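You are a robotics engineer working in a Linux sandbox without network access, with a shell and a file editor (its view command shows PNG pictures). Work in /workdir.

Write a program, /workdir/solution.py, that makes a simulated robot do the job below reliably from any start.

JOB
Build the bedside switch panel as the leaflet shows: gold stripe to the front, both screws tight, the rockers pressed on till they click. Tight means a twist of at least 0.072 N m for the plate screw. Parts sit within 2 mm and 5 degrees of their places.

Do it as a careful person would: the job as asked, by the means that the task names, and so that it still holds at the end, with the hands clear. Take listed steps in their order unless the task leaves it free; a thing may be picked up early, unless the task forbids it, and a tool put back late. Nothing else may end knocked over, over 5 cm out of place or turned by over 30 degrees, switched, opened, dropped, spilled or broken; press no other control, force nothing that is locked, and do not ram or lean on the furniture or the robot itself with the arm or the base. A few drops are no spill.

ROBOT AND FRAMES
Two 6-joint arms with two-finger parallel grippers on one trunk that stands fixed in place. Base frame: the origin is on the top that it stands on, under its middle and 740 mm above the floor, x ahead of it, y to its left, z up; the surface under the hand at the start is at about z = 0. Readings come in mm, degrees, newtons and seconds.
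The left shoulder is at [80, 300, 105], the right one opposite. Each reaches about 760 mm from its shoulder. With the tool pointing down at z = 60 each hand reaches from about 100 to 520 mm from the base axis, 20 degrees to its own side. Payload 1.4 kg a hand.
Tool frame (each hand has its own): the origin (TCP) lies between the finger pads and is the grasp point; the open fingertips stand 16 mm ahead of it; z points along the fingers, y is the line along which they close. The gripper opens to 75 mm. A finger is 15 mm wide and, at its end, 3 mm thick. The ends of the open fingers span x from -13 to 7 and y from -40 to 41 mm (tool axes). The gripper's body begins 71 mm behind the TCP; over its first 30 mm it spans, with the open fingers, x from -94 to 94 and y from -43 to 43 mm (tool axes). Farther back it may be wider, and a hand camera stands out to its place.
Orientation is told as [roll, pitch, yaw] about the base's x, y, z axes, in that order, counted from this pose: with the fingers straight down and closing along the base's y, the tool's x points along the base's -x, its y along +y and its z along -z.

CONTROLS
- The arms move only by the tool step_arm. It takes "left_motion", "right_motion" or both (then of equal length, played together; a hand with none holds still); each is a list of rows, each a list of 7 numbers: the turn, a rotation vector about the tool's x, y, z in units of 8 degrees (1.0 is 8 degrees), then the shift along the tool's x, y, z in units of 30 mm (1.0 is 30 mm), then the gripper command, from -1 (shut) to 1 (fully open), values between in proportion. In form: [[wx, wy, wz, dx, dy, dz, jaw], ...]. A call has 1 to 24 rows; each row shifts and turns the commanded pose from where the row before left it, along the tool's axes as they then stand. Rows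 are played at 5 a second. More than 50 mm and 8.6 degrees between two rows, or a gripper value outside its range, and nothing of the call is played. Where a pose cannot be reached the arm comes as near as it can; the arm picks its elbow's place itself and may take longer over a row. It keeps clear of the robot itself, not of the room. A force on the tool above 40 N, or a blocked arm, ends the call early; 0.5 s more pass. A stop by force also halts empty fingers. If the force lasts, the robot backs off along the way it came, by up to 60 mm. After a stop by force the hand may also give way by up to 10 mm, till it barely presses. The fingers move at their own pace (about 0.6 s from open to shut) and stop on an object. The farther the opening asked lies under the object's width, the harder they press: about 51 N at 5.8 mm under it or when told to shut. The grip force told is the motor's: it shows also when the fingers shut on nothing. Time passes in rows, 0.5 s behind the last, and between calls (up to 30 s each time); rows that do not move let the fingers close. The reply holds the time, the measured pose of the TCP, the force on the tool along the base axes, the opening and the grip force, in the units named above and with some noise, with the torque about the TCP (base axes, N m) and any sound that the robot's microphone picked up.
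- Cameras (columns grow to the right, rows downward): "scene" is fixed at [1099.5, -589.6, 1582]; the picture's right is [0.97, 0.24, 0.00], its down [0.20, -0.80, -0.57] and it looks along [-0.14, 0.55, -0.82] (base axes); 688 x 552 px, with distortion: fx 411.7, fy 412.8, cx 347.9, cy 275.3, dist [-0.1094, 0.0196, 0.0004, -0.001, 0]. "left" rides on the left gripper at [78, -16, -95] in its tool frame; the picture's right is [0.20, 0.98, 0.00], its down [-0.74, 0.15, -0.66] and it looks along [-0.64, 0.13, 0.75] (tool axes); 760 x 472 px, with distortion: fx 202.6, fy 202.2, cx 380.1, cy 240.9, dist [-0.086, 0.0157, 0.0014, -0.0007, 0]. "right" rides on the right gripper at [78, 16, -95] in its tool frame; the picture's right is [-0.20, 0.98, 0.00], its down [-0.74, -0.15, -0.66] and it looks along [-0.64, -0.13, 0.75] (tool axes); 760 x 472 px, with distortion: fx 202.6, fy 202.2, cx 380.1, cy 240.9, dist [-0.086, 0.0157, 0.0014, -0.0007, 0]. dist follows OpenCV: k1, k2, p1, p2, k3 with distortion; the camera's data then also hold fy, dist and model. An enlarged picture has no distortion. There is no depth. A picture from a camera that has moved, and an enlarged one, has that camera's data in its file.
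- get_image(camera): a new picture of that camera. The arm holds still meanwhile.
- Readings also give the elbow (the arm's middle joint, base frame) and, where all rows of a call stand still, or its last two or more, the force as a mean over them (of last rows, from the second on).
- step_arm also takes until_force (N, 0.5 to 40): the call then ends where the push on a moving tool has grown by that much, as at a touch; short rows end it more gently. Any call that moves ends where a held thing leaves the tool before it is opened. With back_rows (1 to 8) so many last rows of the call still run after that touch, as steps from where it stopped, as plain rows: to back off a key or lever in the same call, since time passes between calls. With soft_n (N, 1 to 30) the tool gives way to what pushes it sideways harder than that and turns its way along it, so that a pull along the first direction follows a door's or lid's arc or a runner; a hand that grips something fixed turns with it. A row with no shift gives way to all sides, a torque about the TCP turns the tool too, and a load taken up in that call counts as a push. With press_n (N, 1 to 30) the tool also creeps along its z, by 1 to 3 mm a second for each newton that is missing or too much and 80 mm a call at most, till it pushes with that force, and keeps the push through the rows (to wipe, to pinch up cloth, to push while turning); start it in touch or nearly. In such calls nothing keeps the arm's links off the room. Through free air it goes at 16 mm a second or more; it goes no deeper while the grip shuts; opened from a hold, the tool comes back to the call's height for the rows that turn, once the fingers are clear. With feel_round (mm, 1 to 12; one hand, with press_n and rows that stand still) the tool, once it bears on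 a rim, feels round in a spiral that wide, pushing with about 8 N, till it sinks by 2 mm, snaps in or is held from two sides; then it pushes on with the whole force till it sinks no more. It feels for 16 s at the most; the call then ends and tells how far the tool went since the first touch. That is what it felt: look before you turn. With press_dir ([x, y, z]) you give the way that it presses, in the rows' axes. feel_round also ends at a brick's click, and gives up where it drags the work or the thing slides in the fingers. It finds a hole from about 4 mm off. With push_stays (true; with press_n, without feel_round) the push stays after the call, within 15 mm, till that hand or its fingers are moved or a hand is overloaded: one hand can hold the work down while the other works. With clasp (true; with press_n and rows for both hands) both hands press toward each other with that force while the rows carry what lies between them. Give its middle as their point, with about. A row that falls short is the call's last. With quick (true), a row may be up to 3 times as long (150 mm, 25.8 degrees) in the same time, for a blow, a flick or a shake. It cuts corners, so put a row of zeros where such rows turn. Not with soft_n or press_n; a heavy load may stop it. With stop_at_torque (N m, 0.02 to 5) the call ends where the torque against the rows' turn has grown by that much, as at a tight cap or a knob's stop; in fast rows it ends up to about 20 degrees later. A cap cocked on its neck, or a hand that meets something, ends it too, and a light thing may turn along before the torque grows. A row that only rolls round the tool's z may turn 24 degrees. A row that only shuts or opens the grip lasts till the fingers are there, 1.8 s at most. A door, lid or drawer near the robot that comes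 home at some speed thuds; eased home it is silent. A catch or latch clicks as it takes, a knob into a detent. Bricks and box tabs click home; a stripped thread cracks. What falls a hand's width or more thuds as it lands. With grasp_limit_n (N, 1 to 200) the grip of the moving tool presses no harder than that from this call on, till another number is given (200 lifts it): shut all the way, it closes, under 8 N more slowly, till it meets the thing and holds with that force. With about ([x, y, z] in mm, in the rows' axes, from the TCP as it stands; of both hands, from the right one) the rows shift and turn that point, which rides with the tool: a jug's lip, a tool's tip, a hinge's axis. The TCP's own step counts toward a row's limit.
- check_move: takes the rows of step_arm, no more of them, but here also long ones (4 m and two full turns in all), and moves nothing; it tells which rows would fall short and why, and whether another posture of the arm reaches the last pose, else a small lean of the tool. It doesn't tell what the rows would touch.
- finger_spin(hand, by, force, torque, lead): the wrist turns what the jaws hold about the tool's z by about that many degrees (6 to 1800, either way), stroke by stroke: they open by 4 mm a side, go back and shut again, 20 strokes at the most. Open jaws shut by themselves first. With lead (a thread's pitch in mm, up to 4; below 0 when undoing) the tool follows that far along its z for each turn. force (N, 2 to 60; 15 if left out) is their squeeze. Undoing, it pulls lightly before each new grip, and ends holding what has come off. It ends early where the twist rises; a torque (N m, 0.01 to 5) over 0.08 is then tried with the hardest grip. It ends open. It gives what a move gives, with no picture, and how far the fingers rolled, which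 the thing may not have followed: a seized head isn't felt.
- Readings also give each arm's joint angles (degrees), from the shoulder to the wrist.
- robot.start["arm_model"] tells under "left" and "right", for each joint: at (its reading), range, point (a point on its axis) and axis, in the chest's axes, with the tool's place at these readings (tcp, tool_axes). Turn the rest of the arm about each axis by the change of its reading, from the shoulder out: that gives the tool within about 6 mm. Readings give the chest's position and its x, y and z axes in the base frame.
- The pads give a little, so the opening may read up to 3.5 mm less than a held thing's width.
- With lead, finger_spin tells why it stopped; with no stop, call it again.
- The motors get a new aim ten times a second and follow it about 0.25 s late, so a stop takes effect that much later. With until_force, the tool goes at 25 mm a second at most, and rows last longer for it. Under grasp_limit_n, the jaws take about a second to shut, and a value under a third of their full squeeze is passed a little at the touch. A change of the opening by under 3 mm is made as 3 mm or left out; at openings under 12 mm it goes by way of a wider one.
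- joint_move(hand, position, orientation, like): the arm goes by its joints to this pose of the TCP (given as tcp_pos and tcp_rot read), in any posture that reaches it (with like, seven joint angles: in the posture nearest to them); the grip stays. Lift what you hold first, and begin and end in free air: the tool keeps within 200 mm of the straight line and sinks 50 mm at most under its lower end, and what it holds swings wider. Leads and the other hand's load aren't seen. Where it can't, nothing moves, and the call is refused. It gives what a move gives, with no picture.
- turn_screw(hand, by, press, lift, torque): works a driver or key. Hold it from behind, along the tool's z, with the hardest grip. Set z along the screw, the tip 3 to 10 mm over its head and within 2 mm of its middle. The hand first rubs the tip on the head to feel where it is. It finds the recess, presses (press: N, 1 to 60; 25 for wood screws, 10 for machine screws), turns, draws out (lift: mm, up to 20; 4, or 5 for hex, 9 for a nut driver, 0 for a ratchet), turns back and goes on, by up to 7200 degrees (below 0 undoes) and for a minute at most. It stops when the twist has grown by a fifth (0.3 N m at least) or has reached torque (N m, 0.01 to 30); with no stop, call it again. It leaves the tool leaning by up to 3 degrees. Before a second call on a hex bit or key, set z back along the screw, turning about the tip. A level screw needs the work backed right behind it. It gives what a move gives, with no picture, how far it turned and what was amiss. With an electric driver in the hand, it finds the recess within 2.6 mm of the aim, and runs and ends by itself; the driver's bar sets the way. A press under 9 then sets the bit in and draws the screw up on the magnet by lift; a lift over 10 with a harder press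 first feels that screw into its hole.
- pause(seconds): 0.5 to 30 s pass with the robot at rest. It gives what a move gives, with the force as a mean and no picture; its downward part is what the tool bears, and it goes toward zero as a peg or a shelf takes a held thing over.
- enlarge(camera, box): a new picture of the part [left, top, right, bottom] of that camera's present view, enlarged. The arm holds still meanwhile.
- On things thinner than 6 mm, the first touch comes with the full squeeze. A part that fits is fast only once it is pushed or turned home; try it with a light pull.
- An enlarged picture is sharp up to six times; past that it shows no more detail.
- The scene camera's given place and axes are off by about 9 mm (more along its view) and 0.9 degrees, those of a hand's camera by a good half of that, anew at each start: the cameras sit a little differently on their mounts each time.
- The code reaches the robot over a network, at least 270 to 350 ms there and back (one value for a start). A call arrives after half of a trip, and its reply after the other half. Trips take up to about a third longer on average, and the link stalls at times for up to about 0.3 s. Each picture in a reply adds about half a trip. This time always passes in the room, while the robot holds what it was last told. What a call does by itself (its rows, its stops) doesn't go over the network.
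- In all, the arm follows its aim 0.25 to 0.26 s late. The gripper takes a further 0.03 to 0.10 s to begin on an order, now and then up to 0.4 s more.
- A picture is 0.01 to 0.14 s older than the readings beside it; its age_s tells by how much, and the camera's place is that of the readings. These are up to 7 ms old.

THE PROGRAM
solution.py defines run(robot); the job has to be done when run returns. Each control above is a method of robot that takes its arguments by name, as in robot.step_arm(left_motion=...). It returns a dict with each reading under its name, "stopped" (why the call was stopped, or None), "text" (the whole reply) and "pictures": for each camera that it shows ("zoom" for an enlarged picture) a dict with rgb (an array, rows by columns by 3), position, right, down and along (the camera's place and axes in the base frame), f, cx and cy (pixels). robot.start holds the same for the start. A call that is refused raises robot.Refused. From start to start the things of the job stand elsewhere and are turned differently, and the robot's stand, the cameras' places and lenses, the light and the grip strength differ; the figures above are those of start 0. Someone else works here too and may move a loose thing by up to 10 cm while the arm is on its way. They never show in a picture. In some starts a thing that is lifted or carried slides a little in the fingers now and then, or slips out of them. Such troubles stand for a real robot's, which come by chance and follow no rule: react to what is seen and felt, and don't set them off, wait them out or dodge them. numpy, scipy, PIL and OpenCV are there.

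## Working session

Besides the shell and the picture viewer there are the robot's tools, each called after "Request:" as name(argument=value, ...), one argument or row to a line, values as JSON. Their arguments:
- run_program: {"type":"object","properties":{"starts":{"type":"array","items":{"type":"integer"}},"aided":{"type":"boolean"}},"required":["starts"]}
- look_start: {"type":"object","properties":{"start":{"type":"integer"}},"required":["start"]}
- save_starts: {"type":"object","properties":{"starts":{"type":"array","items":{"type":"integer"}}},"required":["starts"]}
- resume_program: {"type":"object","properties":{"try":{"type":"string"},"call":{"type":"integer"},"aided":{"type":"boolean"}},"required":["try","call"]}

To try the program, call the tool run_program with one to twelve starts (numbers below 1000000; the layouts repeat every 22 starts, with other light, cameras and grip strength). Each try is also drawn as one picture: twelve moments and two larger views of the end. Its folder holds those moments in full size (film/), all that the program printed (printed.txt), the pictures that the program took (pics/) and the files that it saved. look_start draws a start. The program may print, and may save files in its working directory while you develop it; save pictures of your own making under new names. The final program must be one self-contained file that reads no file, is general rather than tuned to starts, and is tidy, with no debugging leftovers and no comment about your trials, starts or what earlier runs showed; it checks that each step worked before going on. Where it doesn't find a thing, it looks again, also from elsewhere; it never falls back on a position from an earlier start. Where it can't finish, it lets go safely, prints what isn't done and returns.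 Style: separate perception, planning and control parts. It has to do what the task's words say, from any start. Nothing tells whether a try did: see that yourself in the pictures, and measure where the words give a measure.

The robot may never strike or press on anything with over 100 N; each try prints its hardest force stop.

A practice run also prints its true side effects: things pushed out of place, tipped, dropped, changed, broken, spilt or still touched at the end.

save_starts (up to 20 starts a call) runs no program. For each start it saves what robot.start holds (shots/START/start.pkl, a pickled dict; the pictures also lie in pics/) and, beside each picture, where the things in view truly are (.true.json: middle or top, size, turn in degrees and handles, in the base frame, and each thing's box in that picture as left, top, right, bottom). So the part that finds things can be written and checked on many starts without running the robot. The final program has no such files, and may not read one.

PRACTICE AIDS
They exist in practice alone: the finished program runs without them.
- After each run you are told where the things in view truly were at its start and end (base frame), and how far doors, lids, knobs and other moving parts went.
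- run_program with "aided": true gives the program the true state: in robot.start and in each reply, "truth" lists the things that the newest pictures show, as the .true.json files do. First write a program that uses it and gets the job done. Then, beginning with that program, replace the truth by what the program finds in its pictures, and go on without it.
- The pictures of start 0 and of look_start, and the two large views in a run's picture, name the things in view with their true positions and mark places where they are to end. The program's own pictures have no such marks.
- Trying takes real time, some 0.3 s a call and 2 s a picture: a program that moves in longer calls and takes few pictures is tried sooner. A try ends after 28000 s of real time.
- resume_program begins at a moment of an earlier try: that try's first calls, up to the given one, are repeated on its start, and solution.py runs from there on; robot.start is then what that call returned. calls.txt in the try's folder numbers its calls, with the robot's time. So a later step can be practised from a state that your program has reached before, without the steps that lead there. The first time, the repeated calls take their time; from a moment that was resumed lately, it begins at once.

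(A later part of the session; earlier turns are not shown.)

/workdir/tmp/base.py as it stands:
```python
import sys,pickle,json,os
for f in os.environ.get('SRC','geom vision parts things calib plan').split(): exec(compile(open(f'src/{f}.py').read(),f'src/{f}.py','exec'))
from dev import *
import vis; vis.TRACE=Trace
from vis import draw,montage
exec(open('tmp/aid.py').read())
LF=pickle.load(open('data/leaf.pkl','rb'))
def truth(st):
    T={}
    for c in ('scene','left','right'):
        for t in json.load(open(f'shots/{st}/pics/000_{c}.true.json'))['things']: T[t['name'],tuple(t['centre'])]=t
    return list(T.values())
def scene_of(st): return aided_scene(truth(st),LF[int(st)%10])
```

```bash
cd /workdir && cat src/plan3.py src/things.py src/find.py
```

```text
class Placing:
    """A grip that takes a thing to its seat, stopping `short` above it where the fingers have no room.
    Where that grip can't be had as the thing lies, it is taken with a `first` one and set down at `staging`."""

    def __init__(self, thing, grip, seat, short, cost):
        self.thing, self.grip, self.seat, self.short, self.cost = thing, grip, seat, short, cost
        self.first, self.staging = None, None


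class Handling:
    """Chooses how an arm is to take a thing up and bring it to a seat."""

    def __init__(self, scene, arm, thing):
        self.scene, self.arm, self.thing = scene, arm, thing
        self.obstacles, self.inside = scene.obstacles(thing), scene.assembly(thing)

    def opening(self, grip, T):
        """An opening with which the fingers can go down round the thing lying at T, or None."""
        for play in (12, 7):
            width = min(max(grip.width + play, 12), 75)
            if self.arm.reaches(T @ grip.pose, self.obstacles, width, rise=22, spare=0.2, load=NO_LOAD):
                return width
        return None

    def short(self, tool, width):
        """How far above this pose in the box's frame the fingers have to stop."""
        points, radii = self.arm.body.gripper(width + 4)
        points = apply(tool, points)
        return next((h for h in np.arange(0, 20, 0.5) if (self.inside.distance(points + h * Z) - radii).min() > 0.3), 20.0)

    def placings(self, seat, failed):
        """The ways to hold the thing at its seat, the best first; those like the failed grips count as worse."""
        kind, around, found = self.thing.kind, self.scene.surroundings(self.thing), []
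        for turn, grip in itertools.product(kind.turns, [grip for grip in kind.grips if grip.lean <= 40]):
            turned = seat @ pose(R=rot("z", turn))
            if self.arm.reaches(self.scene.box @ turned @ grip.pose, around, grip.width + 4, rise=kind.entry + 10, load=NO_LOAD):
                short = self.short(turned @ grip.pose, grip.width)
                alike = sum(other.width == grip.width and abs(other.lean - grip.lean) < 8 for other in failed)
                found.append(Placing(self.thing, grip, turned, short, grip.cost + 2.0 * short + 12 * alike))
        return sorted((placing for placing in found if placing.short <= kind.drop), key=lambda placing: placing.cost)

    def choose(self, seat, failed):
        """The best way to bring the thing to a seat, or None."""
        kind, margin, placings = self.thing.kind, self.arm.kinematics.margin, self.placings(seat, failed)
        firsts = sorted((grip for grip in kind.grips if self.opening(grip, self.thing.pose)), key=lambda grip: grip.cost)
        direct = next((placing for placing in placings if placing.grip in firsts), None)
        if kind in (GRID, COVER):
            return direct
        spots = [flat_pose(x, self.arm.kinematics.sign * y, 0, yaw) for x, y in STAGING for yaw in range(0, 360, 15)]
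        spots = [S for S in spots if self.obstacles.distance(apply(S, kind.corners * (1.3, 1.3, 0) + 8 * Z)).min() > 7.9]
        for placing in placings:
            if direct and direct.cost < placing.cost + 25:
                break
            able = [S for S in spots if margin(S @ placing.grip.pose) > 12 and self.opening(placing.grip, S)]
            for grip, S in itertools.product(firsts[:6], able):
                if margin(S @ grip.pose) > 12 and self.opening(grip, S):
                    placing.first, placing.staging, placing.cost = grip, S, placing.cost + 25
                    return placing
        return direct


def best_placing(scene, arm, kind, seat, failed):
    """The best way to bring one of the loose things of a kind to a seat, or None; sets how near the leaflet may be."""
    for thing in sorted(scene.loose(kind), key=lambda thing: abs(thing.pose[1, 3])):
        best = np.inf, None, 0
        for scene.give in Scene.GIVES:
            risk = 4.0 * (scene.give - Scene.GIVES[0]) + 4.0 * max(scene.give, 0)
            placing = risk < best[0] and Handling(scene, arm, thing).choose(seat, failed)
            if placing and placing.cost + risk < best[0]:
                best = placing.cost + risk, placing, scene.give
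        _, placing, scene.give = best
        if placing:
            return placing
    return None


class Spinning:
    """The grip with which an arm turns a screw at this seat, and the yaws between which its strokes go."""

    OPEN, LONGEST = 18.0, 170

    def __init__(self, arm, seat, obstacles):
        self.grip, self.first, self.sweep, self.merit = None, 0, 0, -20
        yaws = np.arange(-250, 181, 10)
        for grip in SCREW.grips:
            poses = [flat_pose(*seat[:3, 3], yaw) @ grip.pose for yaw in yaws]
            able = [arm.reaches(shifted(T, Z), obstacles, self.OPEN, spare=0.5, load=NO_LOAD) and
                    arm.reaches(shifted(T, 5 * Z), obstacles, self.OPEN, spare=2.5, load=NO_LOAD) for T in poses]
            for i in np.flatnonzero(able):
                sweep = min(10 * (able[i::-1] + [False]).index(False) - 10, self.LONGEST)
                merit = min(sweep, 130) + sweep / 10 - 2.5 * grip.lean + arm.kinematics.margin(poses[i]) / 50
                if merit > self.merit and sweep >= 40 and arm.reaches(poses[i], obstacles, 0, rise=34, spare=-1, load=NO_LOAD):
                    self.grip, self.first, self.sweep, self.merit = grip, yaws[i], sweep, merit

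    def tool(self, screw, turned=0.0):
        """The tool's pose on a screw whose tip is at this point, so many degrees into a stroke."""
        return flat_pose(*screw, self.first - turned) @ self.grip.pose


def best_spinning(scene, arm, seat):
    """The best way to turn the screw at a seat, or None; sets how near the leaflet may be."""
    best, started = (-np.inf, None, 0), scene.seated_at(seat)
    for scene.give in Scene.GIVES[:5]:
        spin = Spinning(arm, scene.box @ seat, scene.obstacles(started))
        if spin.grip and spin.merit - 8 * scene.give > best[0]:
            best = spin.merit - 8 * scene.give, spin, scene.give
    _, spin, scene.give = best
    return spin


STAGING = ((285, 330), (285, 390), (230, 350), (290, 280))
NO_LOAD = np.zeros((0, 4))


class Grip:
    """A way to hold a thing. The fingers close along its y (turn 0 or 180) or along its x (90 or 270) and
    lean about that line; their lowest corner is at `floor`, and the pads' middle over `centre`."""

    PAD = np.array([(x, 0, z) for z in np.arange(15.7, -9, -0.5) for x in np.arange(6, 0.815 * z - 20.3, -0.5)])

    def __init__(self, turn, lean, centre, width, floor, top):
        self.turn, self.lean, self.centre, self.width = turn, lean, np.array(centre, float), width
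        R = rot("z", turn) @ rot("y", -lean) @ DOWN
        pad = self.PAD @ R.T
        rise = floor - pad[:, 2].min()
        touch = pad[pad[:, 2] + rise <= top].mean(0)
        self.pose = pose((centre[0] - touch[0], centre[1] - touch[1], rise), R)
        self.cost = abs(lean) + (lean / 10) ** 2 + abs(centre[0]) / 8

    def squared(self, held):
        """A thing's pose in the tool's frame once the closing pads have squared and centred it."""
        at = (*self.centre, self.pose[2, 3] - 12)
        R = from_rotvec(np.degrees(np.cross(held[:3, :3] @ self.pose[:3, 1], Y))) @ held[:3, :3]
        return pose(apply(held, at) * (1, 0, 1) - R @ at, R)


def grips(turns, centres, width, floor, top, leans=range(-25, 56, 5)):
    return [Grip(t, a, c, width, floor, top) for t in turns for c in centres for a in leans]


ACROSS_Y, ACROSS_X, MIDDLE = (0, 180), (90, 270), [(0, 0)]


class Kind:
    """A sort of part: its edges, the blocks that it fills, its places in the box and the ways to hold it.

    It meets its opening `entry` above its seat and may be let go `drop` above it. `plug` is half the size of the
    foot that goes into the opening, or of the cavity that goes over a boss if the part is hollow."""

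    def __init__(self, name, shape, blocks, seats, ways, entry=0.0, symmetric=False, drop=0.0, plug=None, hollow=False):
        self.name, self.shape, self.blocks, self.grips = name, shape, blocks, ways
        self.seats = [pose(p) for p in seats]
        self.turns = (0, 180) if symmetric else (0,)
        self.entry, self.drop, self.plug, self.hollow = entry, drop, plug, hollow
        self.low, self.high = np.min(blocks, (0, 2)), np.max(blocks, (0, 2))
        self.corners = np.array(list(itertools.product(*zip(self.low, self.high))))
        self.skin = np.array([p for xs, ys, zs in blocks for y in ys for p in spread((xs[0], y, zs[0]), (xs[1], y, zs[0]), 20)])

    def corners_out(self, *margins):
        return self.corners + np.sign(self.corners - self.corners.mean(0)) * margins

    def dipped(self, side):
        """The pose in which the plug's corner on this side hangs low, just clear of the corner that it is to meet."""
        if not side.any():
            return np.eye(4)
        corner = side * (*self.plug, 0)
        dips, aside = ((0.7, 0.7), 1.2) if self.hollow else ((0.9, 1.1), -0.7)
        about_y, about_x = np.degrees(np.divide(dips, self.plug)) * side[:2]
        return pose(corner + aside * side, rot("y", about_y) @ rot("x", -about_x)) @ pose(-corner)


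def both(half):
    return -half, half


def frame_blocks(outer, inner, zs):
    (x, y), (u, v) = outer, inner
    return [(both(x), (-y, -v), zs), (both(x), (v, y), zs), ((-x, -u), both(y), zs), ((u, x), both(y), zs)]


def module_kind(name, shape, half, slots, symmetric, extra=()):
    blocks = [(both(half), both(28), (0, FLANGE + 2)), (both(half), both(23.5), (0, MODULE_TOP)), *extra]
    ways = grips(ACROSS_Y, MIDDLE, 47, FLANGE + 5, MODULE_TOP) + grips(ACROSS_X, MIDDLE, 2 * half, FLANGE + 5, MODULE_TOP)
    return Kind(name, shape, blocks, [(x, 0, GRID_TOP - FLANGE) for x in slots], ways, FLANGE, symmetric, 9.0, (half - 1.15, 20.3))


TRAY, LEAFLET = tray_shape(), leaflet_shape()
BOX = Kind("box", box_shape(), frame_blocks(BOX_SIZE[:2] / 2, BOX_SIZE[:2] / 2 - WALL, (0, BOX_SIZE[2]))
           + [(both(134), both(52), (0, FLOOR)), ((-134, -104), both(30), (0, LEDGE)), ((104, 134), both(30), (0, LEDGE))], [],
           grips(ACROSS_Y, [(x, y) for x in range(-99, 100, 33) for y in both(50.6)], WALL, 24, 47, range(0, 41, 10)))
TERMINAL = Kind("terminal block", terminal_shape(), [(both(26), both(10), (0, 20))], [(0, 0, FLOOR)],
                grips(ACROSS_Y, MIDDLE, 20, 11, 20) + grips(ACROSS_X, MIDDLE, 52, 11, 20), 4.6, symmetric=True, plug=(26, 10))
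GRID = Kind("grid frame", grid_shape(), frame_blocks((128, 30), (98.75, 20.5), (0, 5)), [(0, 0, LEDGE)],
            grips(ACROSS_Y, [(x, 0) for x in (0, -40, 40)], 60, -2, 5)
            + grips(ACROSS_X, [(x, 0) for x in (0, -25, 25, -50, 50)], 2.5, -1.5, 5), 7.2)
SWITCH = module_kind("switch module", switch_shape(), 12.2, SLOTS[:5], True, [(both(5), both(8), (0, 30.4))])
JACK = module_kind("telephone jack module", jack_shape(), 12.2, SLOTS[5:6], False)
SOCKET = module_kind("socket module", socket_shape(), 24.7, SLOTS[6:], True)
COVER = Kind("cover plate", cover_shape(), frame_blocks(BOX_SIZE[:2] / 2, (100.75, 24.25), (0, 8)), [(0, 0, BOX_SIZE[2])],
             grips(ACROSS_Y, [(x, y) for x in (0, -40, 40) for y in both(38.4)], 28.3, 3.5, 8, range(-10, 21, 5)), 8.5, drop=7.0)
SCREW = Kind("screw", screw_shape(), [(both(3.5), both(3.5), (0, SCREW_LENGTH))], [(x, 0, COVER_TOP - SHANK) for x in both(SCREW_X)],
             grips((0,), MIDDLE, 2 * HEAD, SHANK, SCREW_LENGTH - 1, (0, 5, 10, 15, 20)), SHANK)
BLOCK = Kind("screw block", block_shape(), [(both(36), both(11), (0, BLOCK_TOP))], [], [], symmetric=True)
DRIVER = Kind("screwdriver", driver_shape(), [(both(17), both(17), (0, 44)), (both(15), both(15), (0, 135))], [], [], symmetric=True)
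ROCKER = Kind("switch rocker", rocker_shape(), [(both(11), both(22), (0, 11))], [(x, 0, GRID_TOP - FLANGE + MODULE_TOP) for x in SLOTS[:5]],
              grips(ACROSS_Y, MIDDLE, 44, 4, 11) + grips(ACROSS_X, MIDDLE, 22, 5, 11), 4.2, symmetric=True,
              plug=(5.3, 7.8), hollow=True)


def edge_grip(side):
    """The tool's pose, in the leaflet's frame, that pinches its left (1) or right (-1) edge from above and beside."""
    return LEANING @ pose((206 * side, 110, -3), rot("z", -59 * side) @ rot("x", 90) @ rot("z", 90 + 90 * side))


BIN = (150, 340), (75, 375), (0, 80)  # the corner beside the left tray, in that tray's frame


class Thing:
    """A part: its pose in the base frame while it is loose, or its seat in the box's frame once it is in."""

    def __init__(self, kind, T):
        self.kind, self.pose, self.seat = kind, T, None
        self.front_known = len(kind.turns) > 1


class Scene:
    """What is known of the table."""

    GIVES = (-5, -2, 0, 3, 6, 10)

    def __init__(self):
        self.box, self.leaflet, self.trays, self.things = None, None, {}, []
        self.racked, self.give = list(BLOCK_HOLES), self.GIVES[0]

    def renew(self, kinds, found):
        """Replace the loose things of these kinds by those just found; a block keeps its ends apart."""
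        for old, new in itertools.product(self.loose(BLOCK), found):
            if new.kind is BLOCK:
                new.pose = flat_pose(*new.pose[:3, 3], yaw_of(old.pose) + wrap(yaw_of(new.pose) - yaw_of(old.pose), 180))
        missing = {BLOCK, DRIVER} - {thing.kind for thing in found}
        self.things = [t for t in self.things if t.seat is not None or t.kind not in kinds or t.kind in missing] + found

    def surroundings(self, without=None):
        """Everything but the box and what is in it; the leaflet counts as smaller by `give`."""
        board = both(210 - self.give), (0, 297 - self.give), (-6 - abs(self.give), -self.give)
        found = Obstacles().add(self.leaflet @ LEANING, *board)
        for T in self.trays.values():
            for block in frame_blocks(TRAY_HALF, TRAY_HALF - 3, (0, TRAY_RIM)) + [(*map(both, TRAY_HALF), (0, TRAY_FLOOR))]:
                found.add(T, *block)
        if "left" in self.trays:
            found.add(self.trays["left"], *BIN)
        for block, hole in itertools.product(self.loose(BLOCK), self.racked):
            if hole is not without:
                found.add(block.pose @ pose(hole), *SCREW.blocks[0])
        for thing in self.things:
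            if thing.seat is None and thing is not without:
                for block in thing.kind.blocks:
                    found.add(thing.pose, *block)
        return found

    def fitted(self, without):
        return [(BOX, np.eye(4))] + [(t.kind, t.seat) for t in self.things if t.seat is not None and t is not without]

    def assembly(self, without=None):
        """The box and what is in it, in the box's frame."""
        found = Obstacles()
        for kind, T in self.fitted(without):
            for block in kind.blocks:
                found.add(T, *block)
        return found

    def assembly_shape(self, without=None, only=None):
        """The shape of the box and what is in it, with the edges of all kinds or of `only` one."""
        shape = Shape()
        for kind, T in self.fitted(without):
            shape.add(kind.shape, T, float(only in (None, kind)))
        return shape

    def level_at(self, p):
        on_tray = any((np.abs(apply(inv(T), p)[:2]) < TRAY_HALF).all() for T in self.trays.values())
        return TRAY_FLOOR * on_tray

    def behind_leaflet(self, p):
        x, y, _ = apply(inv(self.leaflet), p)
        return abs(x) < 215 and y > -8

    def loose(self, kind):
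        return [thing for thing in self.things if thing.kind is kind and thing.seat is None]

    def holds(self, kind):
        return [thing for thing in self.things if thing.kind is kind and thing.seat is not None]

    def seated_at(self, seat):
        return next((thing for thing in self.things if thing.seat is seat), None)

    def obstacles(self, without=None):
        return self.surroundings(without).joined(self.assembly(without), self.box)


# ======================================================================================
# Perception: finding the things on the table
# ======================================================================================

# For each kind: a hue (red and blue against green, as logarithms) and the x's, y's and z at which it shows.
RED, BLUE, WHITE, ORANGE, GREEN, WOOD = (0.55, -0.17), (-0.28, 0.3), (0.02, -0.09), (0.46, -0.52), (-0.28, -0.38), (0.3, -0.42)
PAINT = {SWITCH: (RED, (0,), (-3, 0, 3), 30.5), JACK: (BLUE, both(5), both(15), MODULE_TOP),
         SOCKET: (WHITE, both(5), both(12), MODULE_TOP), ROCKER: (WHITE, both(4), (-12, 0, 12), 11),
         TERMINAL: (ORANGE, (-15, -5, 5, 15), both(5), 20), GRID: (GREEN, (-110, -50, 50, 110), both(25), 5),
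         COVER: (WHITE, (-110, -50, 50, 110), both(31), 8), BLOCK: (WOOD, (-8, 0, 8), both(4), BLOCK_TOP),
         DRIVER: (RED, (-8, 0, 8), (-8, 0, 8), 100)}


def off_hue(colours, hue):
    colours = colours + 4
    return np.linalg.norm(np.clip(np.log(colours[..., ::2] / colours[..., 1:2]), -0.55, 0.55) - hue, axis=-1)


def off_colour(kind, T, pics):
    """How far the hue of a thing at T lies from that of its kind."""
    hue, xs, ys, z = PAINT[kind]
    points = apply(T, [(x, y, z) for x in xs for y in ys])
    colours = [pic.read(pic.project(points)) for pic in pics if pic.clear(points).all()]
    return off_hue(np.median(np.vstack(colours), 0), hue) if colours else 1.0


def upper_edges(shape, spacing):
    """Points, directions (radians) and weights along the level edges of a shape that show from above."""
    e = shape.edges[(shape.edges[:, 8] > 0.9) & (shape.edges[:, 2] == shape.edges[:, 5])]
    way = e[:, 3:6] - e[:, 0:3]
    length = np.linalg.norm(way, axis=1)
    count = np.ceil(length / spacing).astype(int)
    index = np.repeat(np.arange(len(e)), count)
    fraction = np.concatenate([(np.arange(n) + 0.5) / n for n in count])
    points = e[index, 0:3] + fraction[:, None] * way[index]
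    shown = ~shape.hides(points + 0.3 * Z, 1e4 * Z)
    weights = (e[:, 13] * length / count)[index][shown]
    return points[shown], np.arctan2(way[:, 1], way[:, 0])[index][shown], weights / weights.sum()


def evidence(pics, points, blur, hue):
    """At an array of points, as a mean over the pictures: edge strength along 12 level directions, then a hue's presence."""
    total, amount = np.full((13, *points.shape[:2]), 0.005), 0.05
    for pic in pics:
        uv = pic.project(points)
        dx, dy = pic.project(points + X) - uv, pic.project(points + Y) - uv
        weight = pic.open_view(points) * np.minimum(np.abs(dx[..., 0] * dy[..., 1] - dx[..., 1] * dy[..., 0]), 1)
        shrink, maps = pic.edge_maps(max(2, round(0.75 * blur)))
        u, v = (np.clip((uv[..., i] + 0.5) / shrink + 1, 0, maps.shape[2 - i] - 1).astype(int) for i in (0, 1))
        for k, a in enumerate(np.arange(12) * np.pi / 12):
            along = np.cos(a) * dx + np.sin(a) * dy
            total[k] += weight * maps[np.round(np.arctan2(along[..., 0], -along[..., 1]) * 12 / np.pi).astype(int) % 12, v, u]
        total[12] += weight * np.exp(-(off_hue(pic.read(uv), hue) / 0.3) ** 2)
        amount = amount + weight
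    return (total / amount).astype(np.float32)


def scan(shape, pics, area, level, blur, count, paint=(WHITE, (), (), 0)):
    """The flat poses within an area (x and y ranges) at which a shape's upper edges and paint best meet the pictures."""
    points, directions, weights = upper_edges(shape, 3 * blur)
    painted = np.array([(x, y, paint[3]) for x in paint[1] for y in paint[2]]).reshape(-1, 3)
    points, weights = np.vstack([points, painted]), np.r_[weights, np.full(len(painted), 0.3) / max(len(painted), 1)]
    radius = np.linalg.norm(points[:, :2], axis=1).max()
    rim = int(radius / blur) + 2
    xs, ys = (np.arange(min(span) - rim * blur, max(span) + rim * blur, blur) for span in area)
    cells = np.stack(np.meshgrid(xs, ys, 0.0, indexing="ij"), -1)[:, :, 0]
    heights = np.round(points[:, 2] / blur) * blur
    plans = {h: evidence(pics, cells + (level + h) * Z, blur, paint[0]) for h in set(heights)}
    size, yaws = np.array(cells.shape[:2]) - 2 * rim, np.arange(-90, 90, np.degrees(1.1 * blur / radius))
    scores = np.zeros((len(yaws), *size), np.float32)
    for score, yaw in zip(scores, yaws):
        places = np.round((points @ rot("z", yaw).T)[:, :2] / blur).astype(int) + rim
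        layers = np.r_[np.round((directions + np.radians(yaw)) * 12 / np.pi) % 12, [12] * len(painted)].astype(int)
        for (i, j), layer, h, weight in zip(places, layers, heights, weights):
            score += weight * plans[h][layer, i:i + size[0], j:j + size[1]]
    best = scores.max(0)
    peaks = np.argwhere(best == ndimage.maximum_filter(best, 5))
    peaks = peaks[np.argsort(-best[tuple(peaks.T)])[:count]]
    return [flat_pose(xs[i + rim], ys[j + rim], level, yaws[scores[:, i, j].argmax()]) for i, j in peaks]


def overlap(a, b):
    """Whether two things stand in one another's place."""
    return any((np.abs(apply(inv(one.pose), other.pose[:3, 3])[:2]) < one.kind.high[:2] + other.kind.high[:2].min() - 4).all()
               for one, other in ((a, b), (b, a)))


def search(kind, count, pics, area, scene, known):
    """Up to `count` loose things of a kind in an area, clear of the known ones; their front may be either side."""
    rise, blur = (BATTENS / TRAY_FLOOR, 4) if kind in (GRID, COVER) else (1, 2)
    offsets, fits = lattice(x=(blur + 1, 1.5), y=(blur + 1, 1.5), yaw=(12 / blur, 6 / blur)), []
    for T in scan(kind.shape, pics, area, rise * TRAY_FLOOR, blur, 3 * count + 3, PAINT[kind]):
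        T[2, 3] = rise * scene.level_at(T[:3, 3])
        taken = scene.behind_leaflet(T[:3, 3]) or any(overlap(Thing(kind, T), other) for other in known)
        if not taken and off_colour(kind, T, pics) < 0.35:
            fit = locate(kind.shape, T, pics, offsets, 1.5, [4, 4, 1, 0.2, 0.2, 6], tries=1)
            merit = fit.support - 1.5 * max(off_colour(kind, fit.pose, pics) - 0.15, 0)
            MERITS.append((kind, merit, fit, off_colour(kind, fit.pose, pics))) #dev
            if merit > 0.36 and fit.amount > 10:
                fits.append((merit, Thing(kind, flat_pose(*fit.pose[:2, 3], T[2, 3], yaw_of(fit.pose)))))
    found = []
    for _, thing in sorted(fits, key=lambda item: -item[0]):
        if len(found) < count and not any(overlap(thing, other) for other in found):
            found.append(thing)
    return found


def facing(shape, T, pics):
    """Above 0 if the pictures show a lopsided shape turned as at T, below 0 if they show it turned half round."""
    marks, doubt = shape.lopsided(), [1, 1, 1, 0.2, 0.2, 0.5]
    one, other = (support_at(marks, refine(shape, T @ pose(R=rot("z", turn)), pics, doubt).pose, pics) for turn in (0, 180))
    return one - other
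MERITS = [] #dev
```

```bash
cd /workdir && cat tmp/p33.py && ./py tmp/p33.py "switch rocker" | cut -c1-220 | head -90
```

```text
import sys,os,glob
os.environ['SRC']='geom vision parts things calib plan plan2 plan3'
exec(open('tmp/base.py').read())
want=sys.argv[1];f=lambda v:' '.join(f'{x:4.1f}' for x in v);k=0
for run,L in pickle.load(open('data/notes35.pkl','rb')):
    for i,(n,name,kw) in enumerate(L):
        if name=='choice': g=kw['grip'];k=0
        if name=='insert' and want in kw['kind'] and not('47' in run and n>1720):
            lg=kw['log'];ok=not(L[i+1][1]=='land' and k<7) and k<7
            if len(sys.argv)<3 or not ok or k: print(run[14:],n,f"{g[1]}/{g[0]} s{kw['short']}",k,'OK' if ok else '--',' >'.join(f(v) for v in lg[:5]))
            k+=1
44 872 15/0 s0.0 0 OK -1.9  0.5  9.5 >-1.4  0.2  4.1 > 0.3 -0.8  4.0 > 1.8 -0.4  0.7 > 1.7 -0.1  1.0
44 898 10/0 s0.0 0 OK -1.8  2.5 10.1 >-2.4  2.5  3.2 > 1.9 -0.5  3.0 > 1.7 -0.1  0.5 > 1.5  0.0  0.6
44 924 5/0 s0.0 0 OK -1.7  1.3  7.8 >-1.1  2.2  6.0 > 1.0 -0.2  3.3 > 1.4  0.2  0.8 > 1.2  0.2  0.9
44 954 0/0 s0.0 0 OK -0.8  1.5 10.1 >-1.6  2.0  3.5 > 1.3 -0.1  3.2 > 1.7 -0.2  0.6 > 1.9 -0.1  0.5
44 983 0/0 s0.0 0 OK -1.9  0.9 10.5 >-1.4  0.9  4.4 >-1.3  0.1  3.1 > 0.3  0.2  0.7 > 0.1  0.1  0.7
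45 1062 0/270 s0.0 0 OK -0.7  0.7  8.0 >-2.4  1.8  3.4 >-0.3  1.8  1.4 >-0.8  2.1 -1.6 >-0.5  1.8 -1.1
45 1096 5/0 s0.0 0 OK -1.5  1.1  8.0 >-0.2  0.6  3.3 > 0.4 -0.4  3.5 > 0.5  0.4  0.6 > 0.9  0.4  1.5
45 1123 0/0 s0.0 0 -- -0.2  2.3  8.2 >-1.4  3.1  3.8 >-0.6  2.3  3.6 >-0.5  2.8  3.1 > 0.4  3.7  4.2
45 1134 0/0 s0.0 1 -- -2.3  0.4  8.7 >-2.9  0.4  3.8 >-2.2  1.0  3.7 >-2.4 -0.1  3.3 >-2.2  0.9  4.2
45 1145 0/0 s0.0 2 -- -1.5 -0.2  8.0 >-2.2  0.6  3.9 >-1.9  1.4  3.8 >-1.8  1.1  3.3 >-1.5  1.8  4.3
45 1156 0/0 s0.0 3 -- -1.4 -1.7  9.6 >-0.9 -1.0  3.9 >-1.0 -1.0  3.6 >-0.8 -1.0  3.4 >-0.5 -0.9  4.4
45 1165 0/0 s0.0 4 -- -2.2 -0.4  9.2 >-1.8  0.1  5.1 >-1.4  0.7  3.3 >-1.5  0.3  3.1 >-1.5  0.3  4.0
45 1174 0/0 s0.0 5 -- -1.8 -0.0  9.0 >-2.2  0.4  3.8 >-1.9 -0.6  3.8 >-1.6 -0.2  2.9 >-0.7  0.8  4.0
45 1183 0/0 s0.0 6 --  0.0 -1.0 11.5 > 0.5 -0.8  4.2 > 1.2  0.4  3.2 > 0.7 -0.3  3.6 > 1.0 -0.2  4.4
45 1192 0/0 s0.0 7 -- -1.5 -1.2  8.0 >-2.0 -0.5  3.9 >-2.0 -0.7  3.5 >-1.7 -0.2  3.2 >-1.4  0.3  4.0
45 1323 10/0 s0.0 0 OK -1.9  1.8  9.0 >-1.9  2.1  4.3 > 1.5  0.4  3.6 > 0.9  0.3  0.7 > 0.9  0.0  1.4
45 1347 0/0 s0.0 0 OK -2.2  1.7  7.7 >-0.7  1.7  5.0 > 1.5  0.1  3.9 > 0.5  1.2  0.1 > 0.8  1.1  0.9
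45 1373 0/0 s0.0 0 OK -2.3  0.9 10.1 >-2.7  2.6  3.6 > 0.6  1.3  3.3 > 0.0  0.6  0.5 >-0.3  0.1  0.6
47 1598 0/0 s0.0 0 OK -1.7  2.4  9.8 >-2.1  2.3  2.7 >-0.6  2.3  1.7 >17.2 -5.8 -0.9 >19.4 -6.6 -0.4
47 1623 0/0 s0.0 0 -- -1.2  2.2  9.7 >-2.8  3.0  3.0 >-1.6  3.7  2.0 >-1.5  1.5  2.3 >-0.8  3.0  3.2
47 1636 0/0 s0.0 1 -- -0.6 -0.1 11.3 >-0.2  0.9  4.7 > 0.1  0.5  3.3 >-0.0 -0.2  3.0 > 0.5  0.8  3.8
47 1652 0/0 s0.0 2 OK -2.7 -0.5  8.9 >-0.1 -0.9  3.5 > 0.4  0.3  2.6 > 0.7  0.2  1.1 > 0.9  0.1  1.2
47 1683 0/0 s0.0 0 OK -0.1  1.5  8.6 >-0.8  1.4  3.6 > 1.3 -1.0  2.5 > 1.1 -0.1  0.1 > 1.7 -0.4  0.3
47 1713 0/0 s0.0 0 OK -0.6  1.8 11.9 >-1.4  2.1  4.3 > 1.5  1.3  2.2 > 0.2  0.5 -0.1 > 0.6  0.9  0.4
48 1000 0/270 s0.0 0 OK  0.7  0.5 11.6 >-0.2  1.5  2.8 >-0.1  1.4  1.8 >-0.3  1.4 -0.2 > 0.4  1.2  0.6
48 1036 5/0 s0.0 0 OK -0.9  0.8  9.9 >-2.4  1.9  3.7 > 1.3 -1.0  3.4 > 1.4 -0.5  0.5 > 1.6 -1.5  1.2
48 1066 0/0 s0.0 0 OK -0.6  0.8  7.6 >-1.7  1.0  3.8 > 0.1 -2.3  2.4 > 0.6 -0.8  0.4 > 0.6 -1.6  1.1
48 1091 0/0 s0.0 0 --  0.4  0.6  9.6 >-2.4  1.1  3.9 >-1.8 -0.1  3.5 >-1.2  0.1  2.8 >-1.5 -0.7  4.0
48 1102 0/0 s0.0 1 -- -1.8  1.3 11.1 >-2.9  0.4  4.2 >-2.1  0.0  3.2 >-1.4  0.7  2.8 >-1.7  0.1  3.6
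48 1111 0/0 s0.0 2 -- -1.7 -0.3  9.3 >-2.8 -0.8  4.5 >-2.5 -0.2  4.0 >-1.9  0.7  3.7 >-2.3 -1.1  4.6
48 1120 0/0 s0.0 3 -- -0.5 -1.1  8.1 >-1.4 -1.6  4.3 >-1.7 -1.9  3.8 >-0.8 -0.7  3.5 >-1.1 -1.6  4.3
48 1133 0/0 s0.0 4 --  0.3  0.9  9.5 >-1.3  1.6  5.7 > 2.9 -3.6  4.8 > 3.1 -2.3  2.9 > 3.5 -3.6  3.4
48 1146 0/0 s0.0 5 OK -0.5  1.2 11.4 >-0.2 -1.0  4.5 > 0.1 -1.6  2.7 > 0.4 -0.6  0.7 > 0.5 -1.4  1.3
48 1175 0/0 s0.0 0 OK  0.3  1.2 10.4 >-1.5  1.7  4.6 >-1.0 -1.9  3.1 >-0.7 -1.1  0.6 >-0.3 -1.2  0.7
49 973 0/90 s0.0 0 OK -4.7 -0.1  2.7 >-3.1  0.4  2.1 >-1.8  0.7  1.3 >-0.8  1.5 -1.3 >-1.0  1.0 -0.6
49 1005 10/0 s0.0 0 OK -1.3  1.4  8.0 >-1.6  2.1  3.4 > 1.6 -0.7  3.5 > 1.4  0.1  0.7 > 1.5 -0.4  1.1
49 1036 10/0 s0.0 0 OK -0.5  0.7  8.1 >-1.3  1.8  3.2 > 1.0 -0.3  3.2 > 1.0 -0.1  0.5 > 1.0 -0.2  0.9
49 1255 -5/0 s0.0 0 -- -2.9  1.2  8.6 >-1.9  1.6  4.1 >-2.0  0.8  4.2 >-3.2  1.4  3.7 >-3.6  1.1  4.5
49 1268 -5/0 s0.0 1 -- -1.4  0.6  9.0 >-2.0  1.3  3.9 >-2.2  0.2  4.1 >-3.1  1.3  4.0 >-3.2  1.8  4.7
49 1286 -5/0 s0.0 2 OK  1.1 -0.9  9.0 >-0.7 -0.2  4.1 >-0.1  0.5  3.8 >-0.8  0.9  1.8 >-0.4  1.3  2.1
49 1307 0/0 s0.0 0 -- -2.6  1.3  9.5 >-2.8  1.8  3.3 >-2.3  1.2  3.3 >-3.3  1.9  3.0 >-3.8  1.5  3.6
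49 1318 0/0 s0.0 1 -- -0.9  1.4  9.2 >-2.6  2.2  3.4 >-2.3  1.5  3.3 >-3.1  2.4  3.1 >-3.2  2.9  3.7
49 1336 0/0 s0.0 2 OK -0.2 -2.1 11.6 >-1.7 -0.1  3.7 >-1.5  0.3  3.3 >-2.3  0.8  1.4 >-1.9  1.3  1.9
61 863 20/0 s0.0 0 OK -1.8  1.1  8.5 >-2.3  1.7  3.3 >-1.7 -2.3  3.4 > 1.4  0.5 -0.1 > 1.6 -0.0  0.4
61 898 15/0 s0.0 0 OK -1.6  1.3  9.8 >-1.3  0.4  6.2 >-0.7 -1.8  3.5 > 0.9  0.3 -0.1 > 0.4 -1.4 -0.1
61 926 10/0 s0.0 0 OK -0.8  2.0 11.0 >-0.4  1.4  5.4 > 0.6 -0.8  2.8 > 1.0  0.2  0.4 > 0.9 -0.6  1.2
61 955 10/0 s0.0 0 OK -1.6  0.7  9.0 >-1.1  1.2  3.8 >-0.1 -0.9  2.7 > 0.5  0.3 -0.1 > 0.4 -0.2  0.3
61 978 5/0 s0.0 0 -- -1.1  0.0 10.4 >-2.3  0.5  3.7 >-3.1 -1.0  3.1 >-1.7  0.2  2.8 >-2.1 -0.5  3.5
61 991 5/0 s0.0 1 OK -2.3  0.0  9.1 >-1.7 -0.0  4.5 >-1.8 -1.9  2.7 >-0.5 -0.7  0.3 >-1.6 -2.0  0.7
63 1045 0/270 s0.0 0 OK -0.3  0.1 10.8 >-1.6 -0.9  3.6 >-1.3 -2.0  2.8 >-0.8 -0.8  0.3 >-0.7 -2.0  1.2
63 1070 5/0 s0.0 0 OK -1.6  1.2  8.2 >-2.3  1.5  3.8 > 0.6 -0.6  3.4 > 0.8 -0.4  0.8 > 0.8 -0.7  1.1
63 1097 5/0 s0.0 0 OK -0.9  1.7  8.7 >-2.0  2.3  3.7 > 1.4 -0.4  3.4 > 1.2 -0.0  0.5 > 0.9 -0.4  1.0
63 1123 0/0 s0.0 0 OK -1.9  2.3 10.5 >-0.7  1.3  5.5 > 0.1 -0.5  2.9 > 0.5  0.1  0.7 > 0.3 -0.8  1.0
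63 1155 0/0 s0.0 0 OK -0.8  0.8 10.4 >-0.4  0.8  4.8 >-0.6  0.1  3.9 >-0.7  0.5  0.3 >-0.9 -0.1  0.6
```

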